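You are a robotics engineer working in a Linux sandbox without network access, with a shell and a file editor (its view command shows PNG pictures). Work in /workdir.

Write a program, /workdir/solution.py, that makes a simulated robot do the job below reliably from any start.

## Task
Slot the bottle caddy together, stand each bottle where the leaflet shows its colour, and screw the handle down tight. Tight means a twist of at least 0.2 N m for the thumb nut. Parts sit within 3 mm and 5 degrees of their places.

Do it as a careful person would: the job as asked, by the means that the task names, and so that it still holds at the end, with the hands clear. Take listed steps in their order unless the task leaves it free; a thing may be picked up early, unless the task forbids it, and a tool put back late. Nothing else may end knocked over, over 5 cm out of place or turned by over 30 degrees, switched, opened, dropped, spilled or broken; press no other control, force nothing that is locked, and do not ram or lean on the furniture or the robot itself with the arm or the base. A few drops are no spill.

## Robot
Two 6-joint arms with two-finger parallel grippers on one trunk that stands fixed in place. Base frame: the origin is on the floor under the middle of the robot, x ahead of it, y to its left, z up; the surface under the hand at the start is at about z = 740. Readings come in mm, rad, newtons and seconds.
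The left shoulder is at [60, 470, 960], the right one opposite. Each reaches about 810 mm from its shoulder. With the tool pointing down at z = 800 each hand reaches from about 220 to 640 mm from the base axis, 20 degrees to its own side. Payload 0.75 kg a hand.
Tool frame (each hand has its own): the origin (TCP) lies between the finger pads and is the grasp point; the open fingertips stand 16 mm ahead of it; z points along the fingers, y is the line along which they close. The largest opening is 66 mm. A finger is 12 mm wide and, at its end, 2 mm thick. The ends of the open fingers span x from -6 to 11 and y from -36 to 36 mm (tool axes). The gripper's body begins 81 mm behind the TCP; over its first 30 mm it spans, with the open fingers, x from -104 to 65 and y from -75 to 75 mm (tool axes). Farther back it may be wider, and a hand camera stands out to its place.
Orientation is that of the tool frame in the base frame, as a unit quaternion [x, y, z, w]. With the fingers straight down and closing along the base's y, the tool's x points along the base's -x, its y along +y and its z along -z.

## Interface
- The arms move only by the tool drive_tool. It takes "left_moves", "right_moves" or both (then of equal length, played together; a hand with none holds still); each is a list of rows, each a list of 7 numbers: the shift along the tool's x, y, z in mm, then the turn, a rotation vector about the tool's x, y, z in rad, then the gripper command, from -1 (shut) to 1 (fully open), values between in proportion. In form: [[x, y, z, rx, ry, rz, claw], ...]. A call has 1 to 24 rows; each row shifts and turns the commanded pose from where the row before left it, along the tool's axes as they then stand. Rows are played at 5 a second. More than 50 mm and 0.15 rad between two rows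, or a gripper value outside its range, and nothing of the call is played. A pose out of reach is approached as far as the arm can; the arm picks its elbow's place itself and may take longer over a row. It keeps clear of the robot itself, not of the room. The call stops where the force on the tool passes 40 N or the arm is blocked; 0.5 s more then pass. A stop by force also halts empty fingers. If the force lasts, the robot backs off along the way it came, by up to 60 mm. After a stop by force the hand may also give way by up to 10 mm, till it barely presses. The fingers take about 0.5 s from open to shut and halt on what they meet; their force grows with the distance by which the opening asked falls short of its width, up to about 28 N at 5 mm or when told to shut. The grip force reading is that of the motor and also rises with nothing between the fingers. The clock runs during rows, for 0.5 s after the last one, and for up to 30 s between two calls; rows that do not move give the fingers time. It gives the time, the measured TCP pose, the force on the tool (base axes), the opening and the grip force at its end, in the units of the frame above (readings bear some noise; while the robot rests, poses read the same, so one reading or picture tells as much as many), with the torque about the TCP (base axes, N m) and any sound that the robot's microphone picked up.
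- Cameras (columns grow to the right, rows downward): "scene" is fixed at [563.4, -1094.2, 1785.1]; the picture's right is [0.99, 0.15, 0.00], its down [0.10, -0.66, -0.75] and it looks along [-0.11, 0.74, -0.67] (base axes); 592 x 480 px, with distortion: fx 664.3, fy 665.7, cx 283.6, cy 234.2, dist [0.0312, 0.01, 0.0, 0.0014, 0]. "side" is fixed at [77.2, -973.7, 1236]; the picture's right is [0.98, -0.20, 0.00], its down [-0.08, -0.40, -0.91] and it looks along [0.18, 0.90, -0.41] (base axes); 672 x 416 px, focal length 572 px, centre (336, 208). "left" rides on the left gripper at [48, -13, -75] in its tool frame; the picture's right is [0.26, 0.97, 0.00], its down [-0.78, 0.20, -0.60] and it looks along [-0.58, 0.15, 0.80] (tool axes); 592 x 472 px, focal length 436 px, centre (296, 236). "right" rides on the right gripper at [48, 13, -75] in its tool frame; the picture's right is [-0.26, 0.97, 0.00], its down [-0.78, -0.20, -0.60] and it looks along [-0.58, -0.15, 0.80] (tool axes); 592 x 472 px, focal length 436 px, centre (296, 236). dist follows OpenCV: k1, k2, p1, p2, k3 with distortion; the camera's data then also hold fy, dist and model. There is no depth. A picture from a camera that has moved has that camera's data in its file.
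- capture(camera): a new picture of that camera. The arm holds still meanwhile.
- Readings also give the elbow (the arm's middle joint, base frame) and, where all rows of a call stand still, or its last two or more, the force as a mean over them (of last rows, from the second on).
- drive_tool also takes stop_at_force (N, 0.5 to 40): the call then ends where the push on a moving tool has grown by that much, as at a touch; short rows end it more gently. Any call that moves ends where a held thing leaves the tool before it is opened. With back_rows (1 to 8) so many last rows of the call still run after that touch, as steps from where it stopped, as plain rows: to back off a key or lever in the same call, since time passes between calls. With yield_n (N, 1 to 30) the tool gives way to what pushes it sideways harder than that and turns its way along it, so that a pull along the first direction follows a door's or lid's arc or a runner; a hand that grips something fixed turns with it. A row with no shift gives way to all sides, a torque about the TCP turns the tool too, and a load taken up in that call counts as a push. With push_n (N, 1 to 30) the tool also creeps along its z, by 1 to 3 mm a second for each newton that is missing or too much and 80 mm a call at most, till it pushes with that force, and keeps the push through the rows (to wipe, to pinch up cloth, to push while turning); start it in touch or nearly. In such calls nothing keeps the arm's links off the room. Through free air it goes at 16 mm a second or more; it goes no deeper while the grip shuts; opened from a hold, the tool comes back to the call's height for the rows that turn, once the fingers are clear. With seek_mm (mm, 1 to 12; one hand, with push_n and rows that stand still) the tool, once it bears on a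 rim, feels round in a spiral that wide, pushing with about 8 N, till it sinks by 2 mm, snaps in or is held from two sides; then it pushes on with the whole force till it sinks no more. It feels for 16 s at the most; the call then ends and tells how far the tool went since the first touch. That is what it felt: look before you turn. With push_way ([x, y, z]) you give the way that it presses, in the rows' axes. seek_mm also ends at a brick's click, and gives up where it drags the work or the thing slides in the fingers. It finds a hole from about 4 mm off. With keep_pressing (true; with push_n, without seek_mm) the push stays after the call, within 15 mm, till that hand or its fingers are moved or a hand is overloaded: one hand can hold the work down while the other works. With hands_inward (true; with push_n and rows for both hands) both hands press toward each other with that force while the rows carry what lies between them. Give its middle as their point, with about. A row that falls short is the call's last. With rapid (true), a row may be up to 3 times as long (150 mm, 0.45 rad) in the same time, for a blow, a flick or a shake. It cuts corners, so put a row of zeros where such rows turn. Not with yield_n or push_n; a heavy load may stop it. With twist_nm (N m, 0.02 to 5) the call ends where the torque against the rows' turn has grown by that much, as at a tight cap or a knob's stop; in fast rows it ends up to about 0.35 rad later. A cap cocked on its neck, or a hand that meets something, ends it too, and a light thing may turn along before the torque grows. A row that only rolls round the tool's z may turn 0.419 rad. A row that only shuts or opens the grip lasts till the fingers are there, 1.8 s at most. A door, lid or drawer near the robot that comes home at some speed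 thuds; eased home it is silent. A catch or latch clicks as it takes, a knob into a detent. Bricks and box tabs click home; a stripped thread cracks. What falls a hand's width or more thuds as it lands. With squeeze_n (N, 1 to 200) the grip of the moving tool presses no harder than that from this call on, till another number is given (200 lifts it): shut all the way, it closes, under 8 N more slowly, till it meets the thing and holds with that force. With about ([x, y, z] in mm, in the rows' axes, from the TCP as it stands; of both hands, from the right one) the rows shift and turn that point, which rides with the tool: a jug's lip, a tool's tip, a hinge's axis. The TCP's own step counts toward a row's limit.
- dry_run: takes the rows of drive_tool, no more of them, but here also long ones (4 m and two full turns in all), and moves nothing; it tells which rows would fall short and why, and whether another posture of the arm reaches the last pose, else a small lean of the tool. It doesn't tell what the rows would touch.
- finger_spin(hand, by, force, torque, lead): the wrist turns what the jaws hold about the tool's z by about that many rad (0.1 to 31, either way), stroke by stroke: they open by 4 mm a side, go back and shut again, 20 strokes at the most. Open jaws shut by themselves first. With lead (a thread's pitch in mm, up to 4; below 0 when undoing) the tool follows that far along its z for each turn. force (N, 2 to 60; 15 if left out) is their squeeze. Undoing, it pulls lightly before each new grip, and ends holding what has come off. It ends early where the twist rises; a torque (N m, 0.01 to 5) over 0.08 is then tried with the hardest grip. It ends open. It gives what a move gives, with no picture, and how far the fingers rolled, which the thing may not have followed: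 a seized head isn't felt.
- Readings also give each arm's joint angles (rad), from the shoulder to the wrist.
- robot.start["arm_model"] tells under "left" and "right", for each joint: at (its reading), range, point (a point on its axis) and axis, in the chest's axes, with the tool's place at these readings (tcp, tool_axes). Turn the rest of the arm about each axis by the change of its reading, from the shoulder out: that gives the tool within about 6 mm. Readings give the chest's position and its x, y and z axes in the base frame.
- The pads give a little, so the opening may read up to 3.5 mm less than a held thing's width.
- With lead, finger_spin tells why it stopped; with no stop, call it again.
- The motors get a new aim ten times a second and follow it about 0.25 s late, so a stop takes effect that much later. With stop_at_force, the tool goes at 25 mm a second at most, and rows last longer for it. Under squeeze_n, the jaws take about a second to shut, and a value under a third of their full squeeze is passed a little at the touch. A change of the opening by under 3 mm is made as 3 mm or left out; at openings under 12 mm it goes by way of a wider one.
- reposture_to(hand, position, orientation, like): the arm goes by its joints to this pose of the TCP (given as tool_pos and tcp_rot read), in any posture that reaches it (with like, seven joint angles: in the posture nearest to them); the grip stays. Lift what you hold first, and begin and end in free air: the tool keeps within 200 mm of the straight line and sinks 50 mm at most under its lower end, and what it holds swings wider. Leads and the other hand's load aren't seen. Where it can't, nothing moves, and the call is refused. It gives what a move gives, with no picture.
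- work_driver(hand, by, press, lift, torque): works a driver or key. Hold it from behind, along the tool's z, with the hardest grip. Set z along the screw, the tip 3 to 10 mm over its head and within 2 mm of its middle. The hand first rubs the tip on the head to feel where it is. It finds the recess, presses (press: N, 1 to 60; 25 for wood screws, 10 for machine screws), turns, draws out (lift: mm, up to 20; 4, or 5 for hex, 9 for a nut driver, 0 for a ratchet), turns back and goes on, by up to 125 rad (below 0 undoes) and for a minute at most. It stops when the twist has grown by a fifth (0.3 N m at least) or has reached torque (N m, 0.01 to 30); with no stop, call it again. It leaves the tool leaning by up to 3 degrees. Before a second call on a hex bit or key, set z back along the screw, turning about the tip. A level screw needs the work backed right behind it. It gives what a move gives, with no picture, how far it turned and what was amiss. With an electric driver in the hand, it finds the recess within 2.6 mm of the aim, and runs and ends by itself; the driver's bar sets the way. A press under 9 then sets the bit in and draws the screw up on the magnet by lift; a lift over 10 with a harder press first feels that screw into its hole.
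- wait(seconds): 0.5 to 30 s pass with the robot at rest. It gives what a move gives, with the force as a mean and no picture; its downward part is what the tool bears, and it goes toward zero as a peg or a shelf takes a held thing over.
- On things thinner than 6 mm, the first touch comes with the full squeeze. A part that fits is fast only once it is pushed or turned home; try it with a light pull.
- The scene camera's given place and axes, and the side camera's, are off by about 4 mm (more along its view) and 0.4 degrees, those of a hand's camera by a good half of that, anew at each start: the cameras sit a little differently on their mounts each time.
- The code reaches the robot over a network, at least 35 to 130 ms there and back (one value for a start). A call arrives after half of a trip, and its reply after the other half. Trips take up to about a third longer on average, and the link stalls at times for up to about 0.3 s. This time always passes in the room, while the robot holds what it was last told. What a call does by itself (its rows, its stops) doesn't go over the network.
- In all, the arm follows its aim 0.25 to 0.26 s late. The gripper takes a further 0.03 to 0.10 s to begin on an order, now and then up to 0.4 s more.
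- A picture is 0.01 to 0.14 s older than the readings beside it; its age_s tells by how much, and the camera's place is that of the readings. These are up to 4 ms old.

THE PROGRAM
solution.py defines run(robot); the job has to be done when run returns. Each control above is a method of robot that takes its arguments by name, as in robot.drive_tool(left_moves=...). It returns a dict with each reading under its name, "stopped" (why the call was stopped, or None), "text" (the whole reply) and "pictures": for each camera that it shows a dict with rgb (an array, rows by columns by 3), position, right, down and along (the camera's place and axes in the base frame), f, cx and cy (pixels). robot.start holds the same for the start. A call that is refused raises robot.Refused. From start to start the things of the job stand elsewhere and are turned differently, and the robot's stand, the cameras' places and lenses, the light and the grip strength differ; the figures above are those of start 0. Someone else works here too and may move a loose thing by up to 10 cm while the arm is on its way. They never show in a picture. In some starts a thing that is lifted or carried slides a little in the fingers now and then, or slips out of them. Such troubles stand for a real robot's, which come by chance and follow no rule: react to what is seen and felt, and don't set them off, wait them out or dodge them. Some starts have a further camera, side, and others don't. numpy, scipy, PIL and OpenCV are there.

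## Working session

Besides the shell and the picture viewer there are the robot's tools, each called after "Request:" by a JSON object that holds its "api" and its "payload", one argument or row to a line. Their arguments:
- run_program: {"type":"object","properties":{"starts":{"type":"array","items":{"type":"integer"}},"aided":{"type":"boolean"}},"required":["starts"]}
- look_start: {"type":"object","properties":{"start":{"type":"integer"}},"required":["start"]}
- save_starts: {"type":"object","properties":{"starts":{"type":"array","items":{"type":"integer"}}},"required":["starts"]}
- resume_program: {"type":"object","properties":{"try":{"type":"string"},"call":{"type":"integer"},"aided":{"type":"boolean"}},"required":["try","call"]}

Start 0 reads:
t: 0.0
left_tool_pos: [306.0, 178.0, 1099.1]
left_tcp_rot: [0.001, 1.0, 0.006, -0.005]
left_contact_force: [0.2, -0.4, -0.6]
left_moment: [-0.03, 0.03, 0.0]
left_width: 66.1
left_grip_force: 0.1
left_joint angles: [0.871, 0.098, 0.0, 1.319, 0.0, 1.742, 0.867]
left_elbow: [117.0, 402.2, 1253.2]
right_tool_pos: [335.4, -106.2, 1036.5]
right_tcp_rot: [-0.002, 1.0, -0.006, -0.005]
right_contact_force: [0.6, 0.3, -0.4]
right_moment: [-0.02, 0.02, -0.02]
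right_width: 66.1
right_grip_force: 0.1
right_joint angles: [0.922, 0.353, 0.0, 1.166, 0.0, 1.637, 0.918]
right_elbow: [156.1, -343.0, 1220.8]
chest position: [-0.0, 0.2, 960.2]
chest axes: [[1.0, 0.0, 0.0], [0.0, 1.0, 0.0], [0.0, 0.0, 1.0]]
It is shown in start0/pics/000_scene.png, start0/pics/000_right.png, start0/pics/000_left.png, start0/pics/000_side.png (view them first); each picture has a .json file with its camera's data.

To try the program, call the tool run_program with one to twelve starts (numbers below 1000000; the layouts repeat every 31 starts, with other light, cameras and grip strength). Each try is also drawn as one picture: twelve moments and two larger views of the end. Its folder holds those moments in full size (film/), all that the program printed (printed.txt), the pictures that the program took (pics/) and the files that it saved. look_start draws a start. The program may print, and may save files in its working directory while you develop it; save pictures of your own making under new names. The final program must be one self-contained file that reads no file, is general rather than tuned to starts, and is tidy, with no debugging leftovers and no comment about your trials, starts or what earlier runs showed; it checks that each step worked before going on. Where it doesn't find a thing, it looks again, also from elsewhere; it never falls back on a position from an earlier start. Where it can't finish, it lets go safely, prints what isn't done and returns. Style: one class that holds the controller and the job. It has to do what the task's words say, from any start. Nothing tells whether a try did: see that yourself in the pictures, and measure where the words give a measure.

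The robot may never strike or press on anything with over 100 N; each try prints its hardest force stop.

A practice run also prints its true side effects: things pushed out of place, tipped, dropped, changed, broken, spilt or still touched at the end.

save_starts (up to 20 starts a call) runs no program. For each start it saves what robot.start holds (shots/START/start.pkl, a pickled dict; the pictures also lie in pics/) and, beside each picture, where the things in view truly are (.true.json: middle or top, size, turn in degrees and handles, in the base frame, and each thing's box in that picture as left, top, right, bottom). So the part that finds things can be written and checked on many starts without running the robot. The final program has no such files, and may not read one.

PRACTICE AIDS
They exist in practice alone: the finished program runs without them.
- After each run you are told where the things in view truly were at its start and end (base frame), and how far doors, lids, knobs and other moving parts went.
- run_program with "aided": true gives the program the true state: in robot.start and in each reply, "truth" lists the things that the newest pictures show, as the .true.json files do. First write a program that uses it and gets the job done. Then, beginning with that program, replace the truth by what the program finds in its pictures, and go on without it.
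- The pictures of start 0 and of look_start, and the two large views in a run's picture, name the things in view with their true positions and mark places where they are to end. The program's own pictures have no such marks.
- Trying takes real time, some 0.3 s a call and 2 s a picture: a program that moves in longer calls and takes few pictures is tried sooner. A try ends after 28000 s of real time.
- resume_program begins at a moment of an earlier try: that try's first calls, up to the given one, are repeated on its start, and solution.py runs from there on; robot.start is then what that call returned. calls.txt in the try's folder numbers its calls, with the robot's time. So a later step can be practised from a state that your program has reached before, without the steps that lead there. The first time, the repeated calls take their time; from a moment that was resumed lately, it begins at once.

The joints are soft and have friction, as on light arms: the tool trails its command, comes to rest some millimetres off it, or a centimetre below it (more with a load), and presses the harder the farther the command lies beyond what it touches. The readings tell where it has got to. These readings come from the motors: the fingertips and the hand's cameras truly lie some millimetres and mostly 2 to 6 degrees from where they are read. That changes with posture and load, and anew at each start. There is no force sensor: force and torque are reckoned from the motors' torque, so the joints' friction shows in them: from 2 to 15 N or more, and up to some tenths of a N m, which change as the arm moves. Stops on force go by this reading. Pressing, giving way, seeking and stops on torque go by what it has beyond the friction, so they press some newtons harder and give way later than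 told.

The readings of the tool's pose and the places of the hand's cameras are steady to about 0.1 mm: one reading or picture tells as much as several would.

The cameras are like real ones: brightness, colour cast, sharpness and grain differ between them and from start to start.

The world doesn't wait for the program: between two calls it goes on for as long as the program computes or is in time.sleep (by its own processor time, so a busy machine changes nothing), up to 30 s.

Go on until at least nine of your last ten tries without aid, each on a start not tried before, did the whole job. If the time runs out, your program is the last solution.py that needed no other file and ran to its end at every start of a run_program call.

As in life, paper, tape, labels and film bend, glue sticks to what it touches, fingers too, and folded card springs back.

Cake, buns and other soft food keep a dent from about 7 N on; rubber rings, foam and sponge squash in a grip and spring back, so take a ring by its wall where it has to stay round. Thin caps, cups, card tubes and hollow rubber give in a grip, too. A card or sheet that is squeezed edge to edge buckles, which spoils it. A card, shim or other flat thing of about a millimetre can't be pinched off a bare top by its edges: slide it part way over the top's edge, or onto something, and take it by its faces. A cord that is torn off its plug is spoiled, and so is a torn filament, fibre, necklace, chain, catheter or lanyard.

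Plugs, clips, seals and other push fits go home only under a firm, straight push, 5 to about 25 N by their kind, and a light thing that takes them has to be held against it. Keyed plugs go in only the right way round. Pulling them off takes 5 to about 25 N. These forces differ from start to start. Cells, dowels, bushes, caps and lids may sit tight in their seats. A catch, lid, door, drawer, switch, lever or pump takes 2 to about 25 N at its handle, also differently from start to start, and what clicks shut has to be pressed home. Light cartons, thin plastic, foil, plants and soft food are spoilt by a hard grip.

```bash
cd /workdir && ls -laR . | head -50 && cat start0/pics/*.json && nproc && free -g && python3 -V
```

```text
.:
total 16
drwxr-xr-x  4 agent agent 4096 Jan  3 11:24 .
drwxr-xr-x 22 root  root  4096 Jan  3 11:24 ..
drwxr-xr-x  2 agent agent 4096 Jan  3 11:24 pics
drwxr-xr-x  3 agent agent 4096 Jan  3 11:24 start0

./pics:
total 8
drwxr-xr-x 2 agent agent 4096 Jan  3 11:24 .
drwxr-xr-x 4 agent agent 4096 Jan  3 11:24 ..

./start0:
total 12
drwxr-xr-x 3 agent agent 4096 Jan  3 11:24 .
drwxr-xr-x 4 agent agent 4096 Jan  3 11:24 ..
drwxr-xr-x 2 agent agent 4096 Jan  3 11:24 pics

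./start0/pics:
total 1592
drwxr-xr-x 2 agent agent   4096 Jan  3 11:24 .
drwxr-xr-x 3 agent agent   4096 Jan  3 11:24 ..
-rw-r--r-- 1 agent agent    195 Jan  1  1970 000_left.json
-rw-r--r-- 1 agent agent 367912 Jan  1  1970 000_left.png
-rw-r--r-- 1 agent agent    198 Jan  1  1970 000_right.json
-rw-r--r-- 1 agent agent 389587 Jan  1  1970 000_right.png
-rw-r--r-- 1 agent agent    268 Jan  1  1970 000_scene.json
-rw-r--r-- 1 agent agent 396728 Jan  1  1970 000_scene.png
-rw-r--r-- 1 agent agent    196 Jan  1  1970 000_side.json
-rw-r--r-- 1 agent agent 446449 Jan  1  1970 000_side.png
{"position": [259.6, 163.8, 1174.3], "right": [-0.253, 0.9674, 0.0158], "down": [0.7819, 0.1948, 0.5921], "along": [0.5697, 0.1622, -0.8057], "f": 436.2, "cx": 296.0, "cy": 236.0, "age_s": 0.033}{"position": [287.9, -93.6, 1112.3], "right": [0.2524, 0.9675, -0.0135], "down": [0.7818, -0.1957, 0.5919], "along": [0.5701, -0.1599, -0.8059], "f": 436.2, "cx": 296.0, "cy": 236.0, "age_s": 0.028}{"position": [563.4, -1094.2, 1785.1], "right": [0.9893, 0.1457, 0.0], "down": [0.097, -0.6583, -0.7465], "along": [-0.1088, 0.7385, -0.6654], "f": 664.3, "cx": 283.6, "cy": 234.2, "fy": 665.7, "dist": [0.0312, 0.01, 0.0, 0.0014, 0], "model": "radial", "age_s": 0.035}{"position": [77.2, -973.7, 1236.0], "right": [0.9805, -0.1963, 0.0], "down": [-0.0798, -0.3987, -0.9136], "along": [0.1793, 0.8958, -0.4066], "f": 571.5, "cx": 336.0, "cy": 208.0, "age_s": 0.019}2
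               total        used        free      shared  buff/cache   available
Mem:               3           0           3           0           0           3
Swap:              0           0           0
Python 3.13.15
```

View /workdir/start0/pics/000_scene.png

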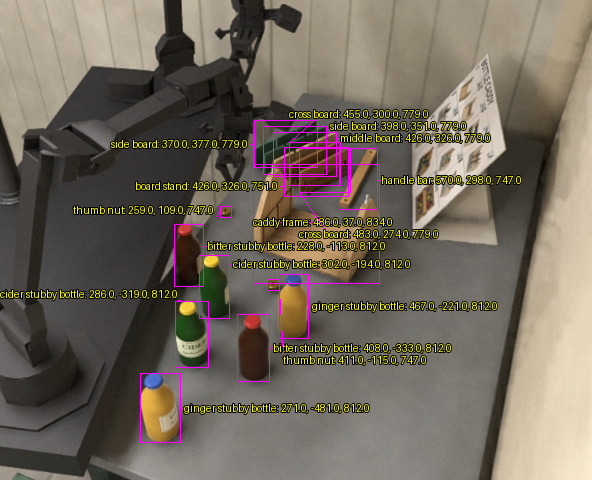

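View /workdir/start0/pics/000_right.png

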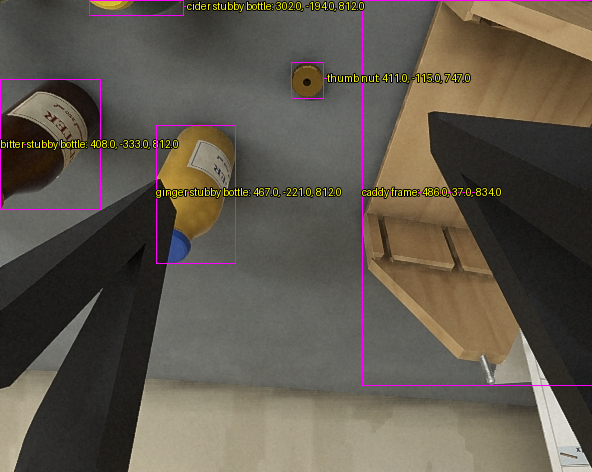

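View /workdir/start0/pics/000_left.png

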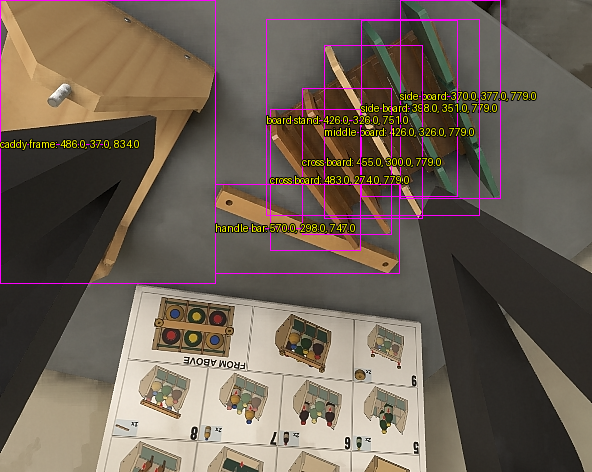

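View /workdir/start0/pics/000_side.png

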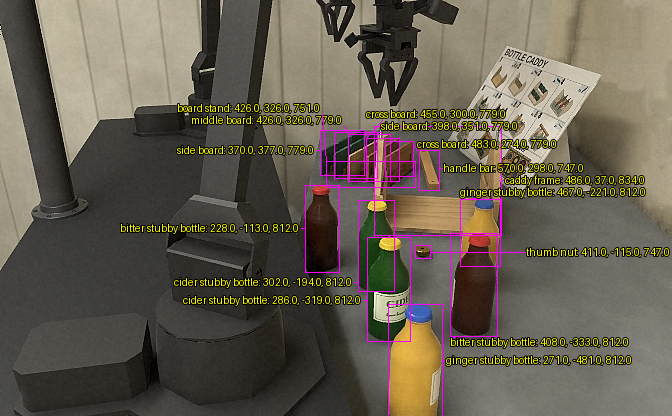

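Request:
{"api": "save_starts", "payload": {
  "starts": [0,1,2,3,4,5,6,7,8,9,10,11,12,13,14,15,16,17,18,19]
}}

```text
shots/0: start.pkl, pics/000_scene.true.json, pics/000_right.true.json, pics/000_left.true.json, pics/000_side.true.json
shots/1: start.pkl, pics/000_scene.true.json, pics/000_right.true.json, pics/000_left.true.json, pics/000_side.true.json
shots/2: start.pkl, pics/000_scene.true.json, pics/000_right.true.json, pics/000_left.true.json, pics/000_side.true.json
shots/3: start.pkl, pics/000_scene.true.json, pics/000_right.true.json, pics/000_left.true.json, pics/000_side.true.json
shots/4: start.pkl, pics/000_scene.true.json, pics/000_right.true.json, pics/000_left.true.json, pics/000_side.true.json
shots/5: start.pkl, pics/000_scene.true.json, pics/000_right.true.json, pics/000_left.true.json, pics/000_side.true.json
shots/6: start.pkl, pics/000_scene.true.json, pics/000_right.true.json, pics/000_left.true.json, pics/000_side.true.json
shots/7: start.pkl, pics/000_scene.true.json, pics/000_right.true.json, pics/000_left.true.json, pics/000_side.true.json
shots/8: start.pkl, pics/000_scene.true.json, pics/000_right.true.json, pics/000_left.true.json, pics/000_side.true.json
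shots/9: start.pkl, pics/000_scene.true.json, pics/000_right.true.json, pics/000_left.true.json, pics/000_side.true.json
shots/10: start.pkl, pics/000_scene.true.json, pics/000_right.true.json, pics/000_left.true.json, pics/000_side.true.json
shots/11: start.pkl, pics/000_scene.true.json, pics/000_right.true.json, pics/000_left.true.json, pics/000_side.true.json
shots/12: start.pkl, pics/000_scene.true.json, pics/000_right.true.json, pics/000_left.true.json, pics/000_side.true.json
shots/13: start.pkl, pics/000_scene.true.json, pics/000_right.true.json, pics/000_left.true.json, pics/000_side.true.json
shots/14: start.pkl, pics/000_scene.true.json, pics/000_right.true.json, pics/000_left.true.json, pics/000_side.true.json
shots/15: start.pkl, pics/000_scene.true.json, pics/000_right.true.json, pics/000_left.true.json, pics/000_side.true.json
shots/16: start.pkl, pics/000_scene.true.json, pics/000_right.true.json, pics/000_left.true.json, pics/000_side.true.json
shots/17: start.pkl, pics/000_scene.true.json, pics/000_right.true.json, pics/000_left.true.json, pics/000_side.true.json
shots/18: start.pkl, pics/000_scene.true.json, pics/000_right.true.json, pics/000_left.true.json, pics/000_side.true.json
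shots/19: start.pkl, pics/000_scene.true.json, pics/000_right.true.json, pics/000_left.true.json, pics/000_side.true.json
```

```bash
cd /workdir && ls -R shots | head -40; cat shots/0/pics/*scene*.true.json; pip list 2>/dev/null
```

```text
shots:
0
1
10
11
12
13
14
15
16
17
18
19
2
3
4
5
6
7
8
9

shots/0:
pics
start.pkl

shots/0/pics:
000_left.json
000_left.png
000_left.true.json
000_right.json
000_right.png
000_right.true.json
000_scene.json
000_scene.png
000_scene.true.json
000_side.json
000_side.png
000_side.true.json

{"time_s": 0.0, "things": [{"name": "caddy frame", "centre": [486.0, 37.0, 834.0], "size": [234.0, 164.0, 188.0], "yaw": -19.0, "tilt": 0, "foot_top_z": [740.0, 928.0], "box": [253, 164, 379, 283]}, {"name": "side board", "centre": [370.0, 377.0, 779.0], "size": [209.0, 6.0, 62.0], "yaw": -132.0, "tilt": 0, "foot_top_z": [748.0, 810.0], "box": [254, 120, 317, 167]}, {"name": "side board", "centre": [398.0, 351.0, 779.0], "size": [209.0, 6.0, 62.0], "yaw": -132.0, "tilt": 0, "foot_top_z": [748.0, 810.0], "box": [263, 126, 326, 174]}, {"name": "middle board", "centre": [426.0, 326.0, 779.0], "size": [209.0, 6.0, 62.0], "yaw": -132.0, "tilt": 0, "foot_top_z": [748.0, 810.0], "box": [273, 132, 336, 176]}, {"name": "cross board", "centre": [455.0, 300.0, 779.0], "size": [164.0, 6.0, 62.0], "yaw": -132.0, "tilt": 0, "foot_top_z": [748.0, 810.0], "box": [289, 142, 340, 185]}, {"name": "cross board", "centre": [483.0, 274.0, 779.0], "size": [164.0, 6.0, 62.0], "yaw": -132.0, "tilt": 0, "foot_top_z": [748.0, 810.0], "box": [299, 148, 350, 192]}, {"name": "bitter stubby bottle", "centre": [228.0, -113.0, 812.0], "size": [57.0, 56.0, 145.0], "yaw": 144.0, "tilt": 0, "foot_top_z": [740.0, 885.0], "box": [174, 224, 203, 286]}, {"name": "bitter stubby bottle", "centre":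 [408.0, -333.0, 812.0], "size": [57.0, 56.0, 145.0], "yaw": 175.0, "tilt": 0, "foot_top_z": [740.0, 885.0], "box": [237, 314, 269, 381]}, {"name": "cider stubby bottle", "centre": [286.0, -319.0, 812.0], "size": [57.0, 56.0, 145.0], "yaw": 32.0, "tilt": 0, "foot_top_z": [740.0, 885.0], "box": [175, 301, 208, 367]}, {"name": "cider stubby bottle", "centre": [302.0, -194.0, 812.0], "size": [57.0, 56.0, 145.0], "yaw": 152.0, "tilt": 0, "foot_top_z": [740.0, 885.0], "box": [199, 255, 229, 318]}, {"name": "ginger stubby bottle", "centre": [467.0, -221.0, 812.0], "size": [57.0, 56.0, 145.0], "yaw": 164.0, "tilt": 0, "foot_top_z": [740.0, 885.0], "box": [279, 274, 308, 338]}, {"name": "ginger stubby bottle", "centre": [271.0, -481.0, 812.0], "size": [57.0, 56.0, 145.0], "yaw": 110.0, "tilt": 0, "foot_top_z": [740.0, 885.0], "box": [140, 373, 180, 442]}, {"name": "handle bar", "centre": [570.0, 298.0, 747.0], "size": [248.0, 24.0, 15.0], "yaw": -104.0, "tilt": 0, "foot_top_z": [740.0, 755.0], "box": [339, 148, 377, 209]}, {"name": "thumb nut", "centre": [411.0, -115.0, 747.0], "size": [26.0, 26.0, 14.0], "yaw": 161.0, "tilt": 0, "foot_top_z": [740.0, 754.0], "box": [267, 279, 279, 290]}, {"name": "thumb nut", "centre": [259.0, 109.0, 747.0], "size": [26.0, 26.0, 14.0], "yaw": 87.0, "tilt": 0, "foot_top_z": [740.0, 754.0], "box": [220, 206, 231, 217]}, {"name": "board stand", "centre": [426.0, 326.0, 751.0], "size": [140.0, 184.0, 22.0], "yaw": -132.0, "tilt": 0, "foot_top_z": [740.0, 762.0], "box": [284, 147, 348, 196]}]}
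```

Request:
{"api": "save_starts", "payload": {
  "starts": [20,21,22,23,24,25,26,27,28,29,30,31,32,33,34,35,36,37,38,39]
}}

```text
shots/20: start.pkl, pics/000_scene.true.json, pics/000_right.true.json, pics/000_left.true.json, pics/000_side.true.json
shots/21: start.pkl, pics/000_scene.true.json, pics/000_right.true.json, pics/000_left.true.json, pics/000_side.true.json
shots/22: start.pkl, pics/000_scene.true.json, pics/000_right.true.json, pics/000_left.true.json, pics/000_side.true.json
shots/23: start.pkl, pics/000_scene.true.json, pics/000_right.true.json, pics/000_left.true.json, pics/000_side.true.json
shots/24: start.pkl, pics/000_scene.true.json, pics/000_right.true.json, pics/000_left.true.json, pics/000_side.true.json
shots/25: start.pkl, pics/000_scene.true.json, pics/000_right.true.json, pics/000_left.true.json, pics/000_side.true.json
shots/26: start.pkl, pics/000_scene.true.json, pics/000_right.true.json, pics/000_left.true.json, pics/000_side.true.json
shots/27: start.pkl, pics/000_scene.true.json, pics/000_right.true.json, pics/000_left.true.json, pics/000_side.true.json
shots/28: start.pkl, pics/000_scene.true.json, pics/000_right.true.json, pics/000_left.true.json, pics/000_side.true.json
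shots/29: start.pkl, pics/000_scene.true.json, pics/000_right.true.json, pics/000_left.true.json, pics/000_side.true.json
shots/30: start.pkl, pics/000_scene.true.json, pics/000_right.true.json, pics/000_left.true.json, pics/000_side.true.json
shots/31: start.pkl, pics/000_scene.true.json, pics/000_right.true.json, pics/000_left.true.json, pics/000_side.true.json
shots/32: start.pkl, pics/000_scene.true.json, pics/000_right.true.json, pics/000_left.true.json, pics/000_side.true.json
shots/33: start.pkl, pics/000_scene.true.json, pics/000_right.true.json, pics/000_left.true.json, pics/000_side.true.json
shots/34: start.pkl, pics/000_scene.true.json, pics/000_right.true.json, pics/000_left.true.json, pics/000_side.true.json
shots/35: start.pkl, pics/000_scene.true.json, pics/000_right.true.json, pics/000_left.true.json, pics/000_side.true.json
shots/36: start.pkl, pics/000_scene.true.json, pics/000_right.true.json, pics/000_left.true.json, pics/000_side.true.json
shots/37: start.pkl, pics/000_scene.true.json, pics/000_right.true.json, pics/000_left.true.json, pics/000_side.true.json
shots/38: start.pkl, pics/000_scene.true.json, pics/000_right.true.json, pics/000_left.true.json, pics/000_side.true.json
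shots/39: start.pkl, pics/000_scene.true.json, pics/000_right.true.json, pics/000_left.true.json, pics/000_side.true.json
```

```bash
cd /workdir && cat > /tmp/a.py <<'E'
import pickle, json, numpy as np, cv2
s=pickle.load(open('shots/0/start.pkl','rb'))
def show(d,ind=0):
    for k,v in d.items():
        if isinstance(v,dict): print(' '*ind+k); show(v,ind+2)
        elif isinstance(v,np.ndarray): print(' '*ind+k, v.shape)
        else: print(' '*ind+k, repr(v)[:1500])
show(s)
print(cv2.__version__)
import scipy; print(scipy.__version__, np.__version__)
E
python3 /tmp/a.py; python3 -c "
import importlib.metadata as m
print([d.name for d in m.distributions()])"; which gcc g++ cc
```

```text
stopped None
text 't: 0.0\nleft_tool_pos: [306.0, 178.0, 1099.1]\nleft_tcp_rot: [0.001, 1.0, 0.006, -0.005]\nleft_contact_force: [0.2, -0.4, -0.6]\nleft_moment: [-0.03, 0.03, 0.0]\nleft_width: 66.1\nleft_grip_force: 0.1\nleft_joint angles: [0.871, 0.098, 0.0, 1.319, 0.0, 1.742, 0.867]\nleft_elbow: [117.0, 402.2, 1253.2]\nright_tool_pos: [335.4, -106.2, 1036.5]\nright_tcp_rot: [-0.002, 1.0, -0.006, -0.005]\nright_contact_force: [0.6, 0.3, -0.4]\nright_moment: [-0.02, 0.02, -0.02]\nright_width: 66.1\nright_grip_force: 0.1\nright_joint angles: [0.922, 0.353, 0.0, 1.166, 0.0, 1.637, 0.918]\nright_elbow: [156.1, -343.0, 1220.8]\nchest position: [-0.0, 0.2, 960.2]\nchest axes: [[1.0, 0.0, 0.0], [0.0, 1.0, 0.0], [0.0, 0.0, 1.0]]'
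t 0.0
left_tool_pos [306.0, 178.0, 1099.1]
left_tcp_rot [0.001, 1.0, 0.006, -0.005]
left_contact_force [0.2, -0.4, -0.6]
left_moment [-0.03, 0.03, 0.0]
left_width 66.1
left_grip_force 0.1
left_joint angles [0.871, 0.098, 0.0, 1.319, 0.0, 1.742, 0.867]
left_elbow [117.0, 402.2, 1253.2]
right_tool_pos [335.4, -106.2, 1036.5]
right_tcp_rot [-0.002, 1.0, -0.006, -0.005]
right_contact_force [0.6, 0.3, -0.4]
right_moment [-0.02, 0.02, -0.02]
right_width 66.1
right_grip_force 0.1
right_joint angles [0.922, 0.353, 0.0, 1.166, 0.0, 1.637, 0.918]
right_elbow [156.1, -343.0, 1220.8]
chest position [-0.0, 0.2, 960.2]
chest axes [[1.0, 0.0, 0.0], [0.0, 1.0, 0.0], [0.0, 0.0, 1.0]]
pictures
  scene
    position (3,)
    right (3,)
    down (3,)
    along (3,)
    f 664.3
    cx 283.6
    cy 234.2
    fy 665.7
    dist (5,)
    model 'radial'
    age_s 0.035
    rgb (480, 592, 3)
  right
    position (3,)
    right (3,)
    down (3,)
    along (3,)
    f 436.2
    cx 296.0
    cy 236.0
    age_s 0.028
    rgb (472, 592, 3)
  left
    position (3,)
    right (3,)
    down (3,)
    along (3,)
    f 436.2
    cx 296.0
    cy 236.0
    age_s 0.033
    rgb (472, 592, 3)
  side
    position (3,)
    right (3,)
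    down (3,)
    along (3,)
    f 571.5
    cx 336.0
    cy 208.0
    age_s 0.019
    rgb (416, 672, 3)
arm_model
  left
    at [0.87074, 0.09809, 0.0, 1.31895, -0.00017, 1.74097, 0.86743]
    range [[-3.05433, 3.05433], [-1.81514, 1.22173], [0.0, 0.0], [0.03491, 3.10669], [-3.05433, 3.05433], [-1.8326, 2.19911], [-3.05433, 3.05433]]
    point [[60.0, 470.0, -48.0], [60.0, 470.0, 0.0], [60.0, 470.0, 0.0], [117.1, 402.2, 292.7], [244.4, 251.1, 323.4], [308.1, 175.5, 338.7], [307.0, 176.8, 234.0]]
    axis [[0.0, 0.0, -1.0], [0.7649, 0.6442, 0.0], [0.0, 0.0, 0.0], [0.7649, 0.6442, 0.0], [-0.6366, 0.7558, -0.1533], [0.7648, 0.6442, 0.0001], [0.0104, -0.0125, 0.9999]]
    slides [False, False, False, False, False, False, False]
    tcp [306.1, 178.0, 139.0]
    tool_axes [[-1.0, 0.0026, 0.0097], [0.0027, 0.9999, 0.0125], [-0.0096, 0.0125, -0.9999]]
  right
    at [0.92206, 0.35325, 0.0, 1.1664, 0.00087, 1.63799, 0.91735]
    range [[-3.05433, 3.05433], [-1.81514, 1.22173], [0.0, 0.0], [0.03491, 3.10669], [-3.05433, 3.05433], [-1.8326, 2.19911], [-3.05433, 3.05433]]
    point [[60.0, -470.0, -48.1], [60.0, -470.0, 0.0], [60.0, -470.0, 0.0], [156.5, -342.8, 260.9], [277.1, -183.6, 271.1], [337.5, -104.0, 276.2], [336.4, -105.3, 171.5]]
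    axis [[0.0, 0.0, 1.0], [-0.7969, 0.6041, 0.0], [0.0, 0.0, 0.0], [-0.7969, 0.6041, 0.0], [0.6033, 0.7959, 0.0511], [-0.7969, 0.6041, 0.0008], [-0.0103, -0.0123, -0.9999]]
    slides [False, False, False, False, False, False, False]
    tcp [335.5, -106.4, 76.5]
    tool_axes [[-0.9999, -0.0041, 0.0096], [-0.0042, 0.9999, -0.0122], [-0.0096, -0.0123, -0.9999]]
4.12.0
1.16.1 2.3.5
['opencv-python-headless', 'PyOpenGL', 'scipy', 'pillow', 'fsspec', 'numpy', 'absl-py', 'glfw', 'mujoco', 'etils', 'typing_extensions', 'importlib_resources', 'zipp']which: no gcc in (/usr/local/sbin:/usr/local/bin:/usr/sbin:/usr/bin:/sbin:/bin)
which: no g++ in (/usr/local/sbin:/usr/local/bin:/usr/sbin:/usr/bin:/sbin:/bin)
which: no cc in (/usr/local/sbin:/usr/local/bin:/usr/sbin:/usr/bin:/sbin:/bin)
```

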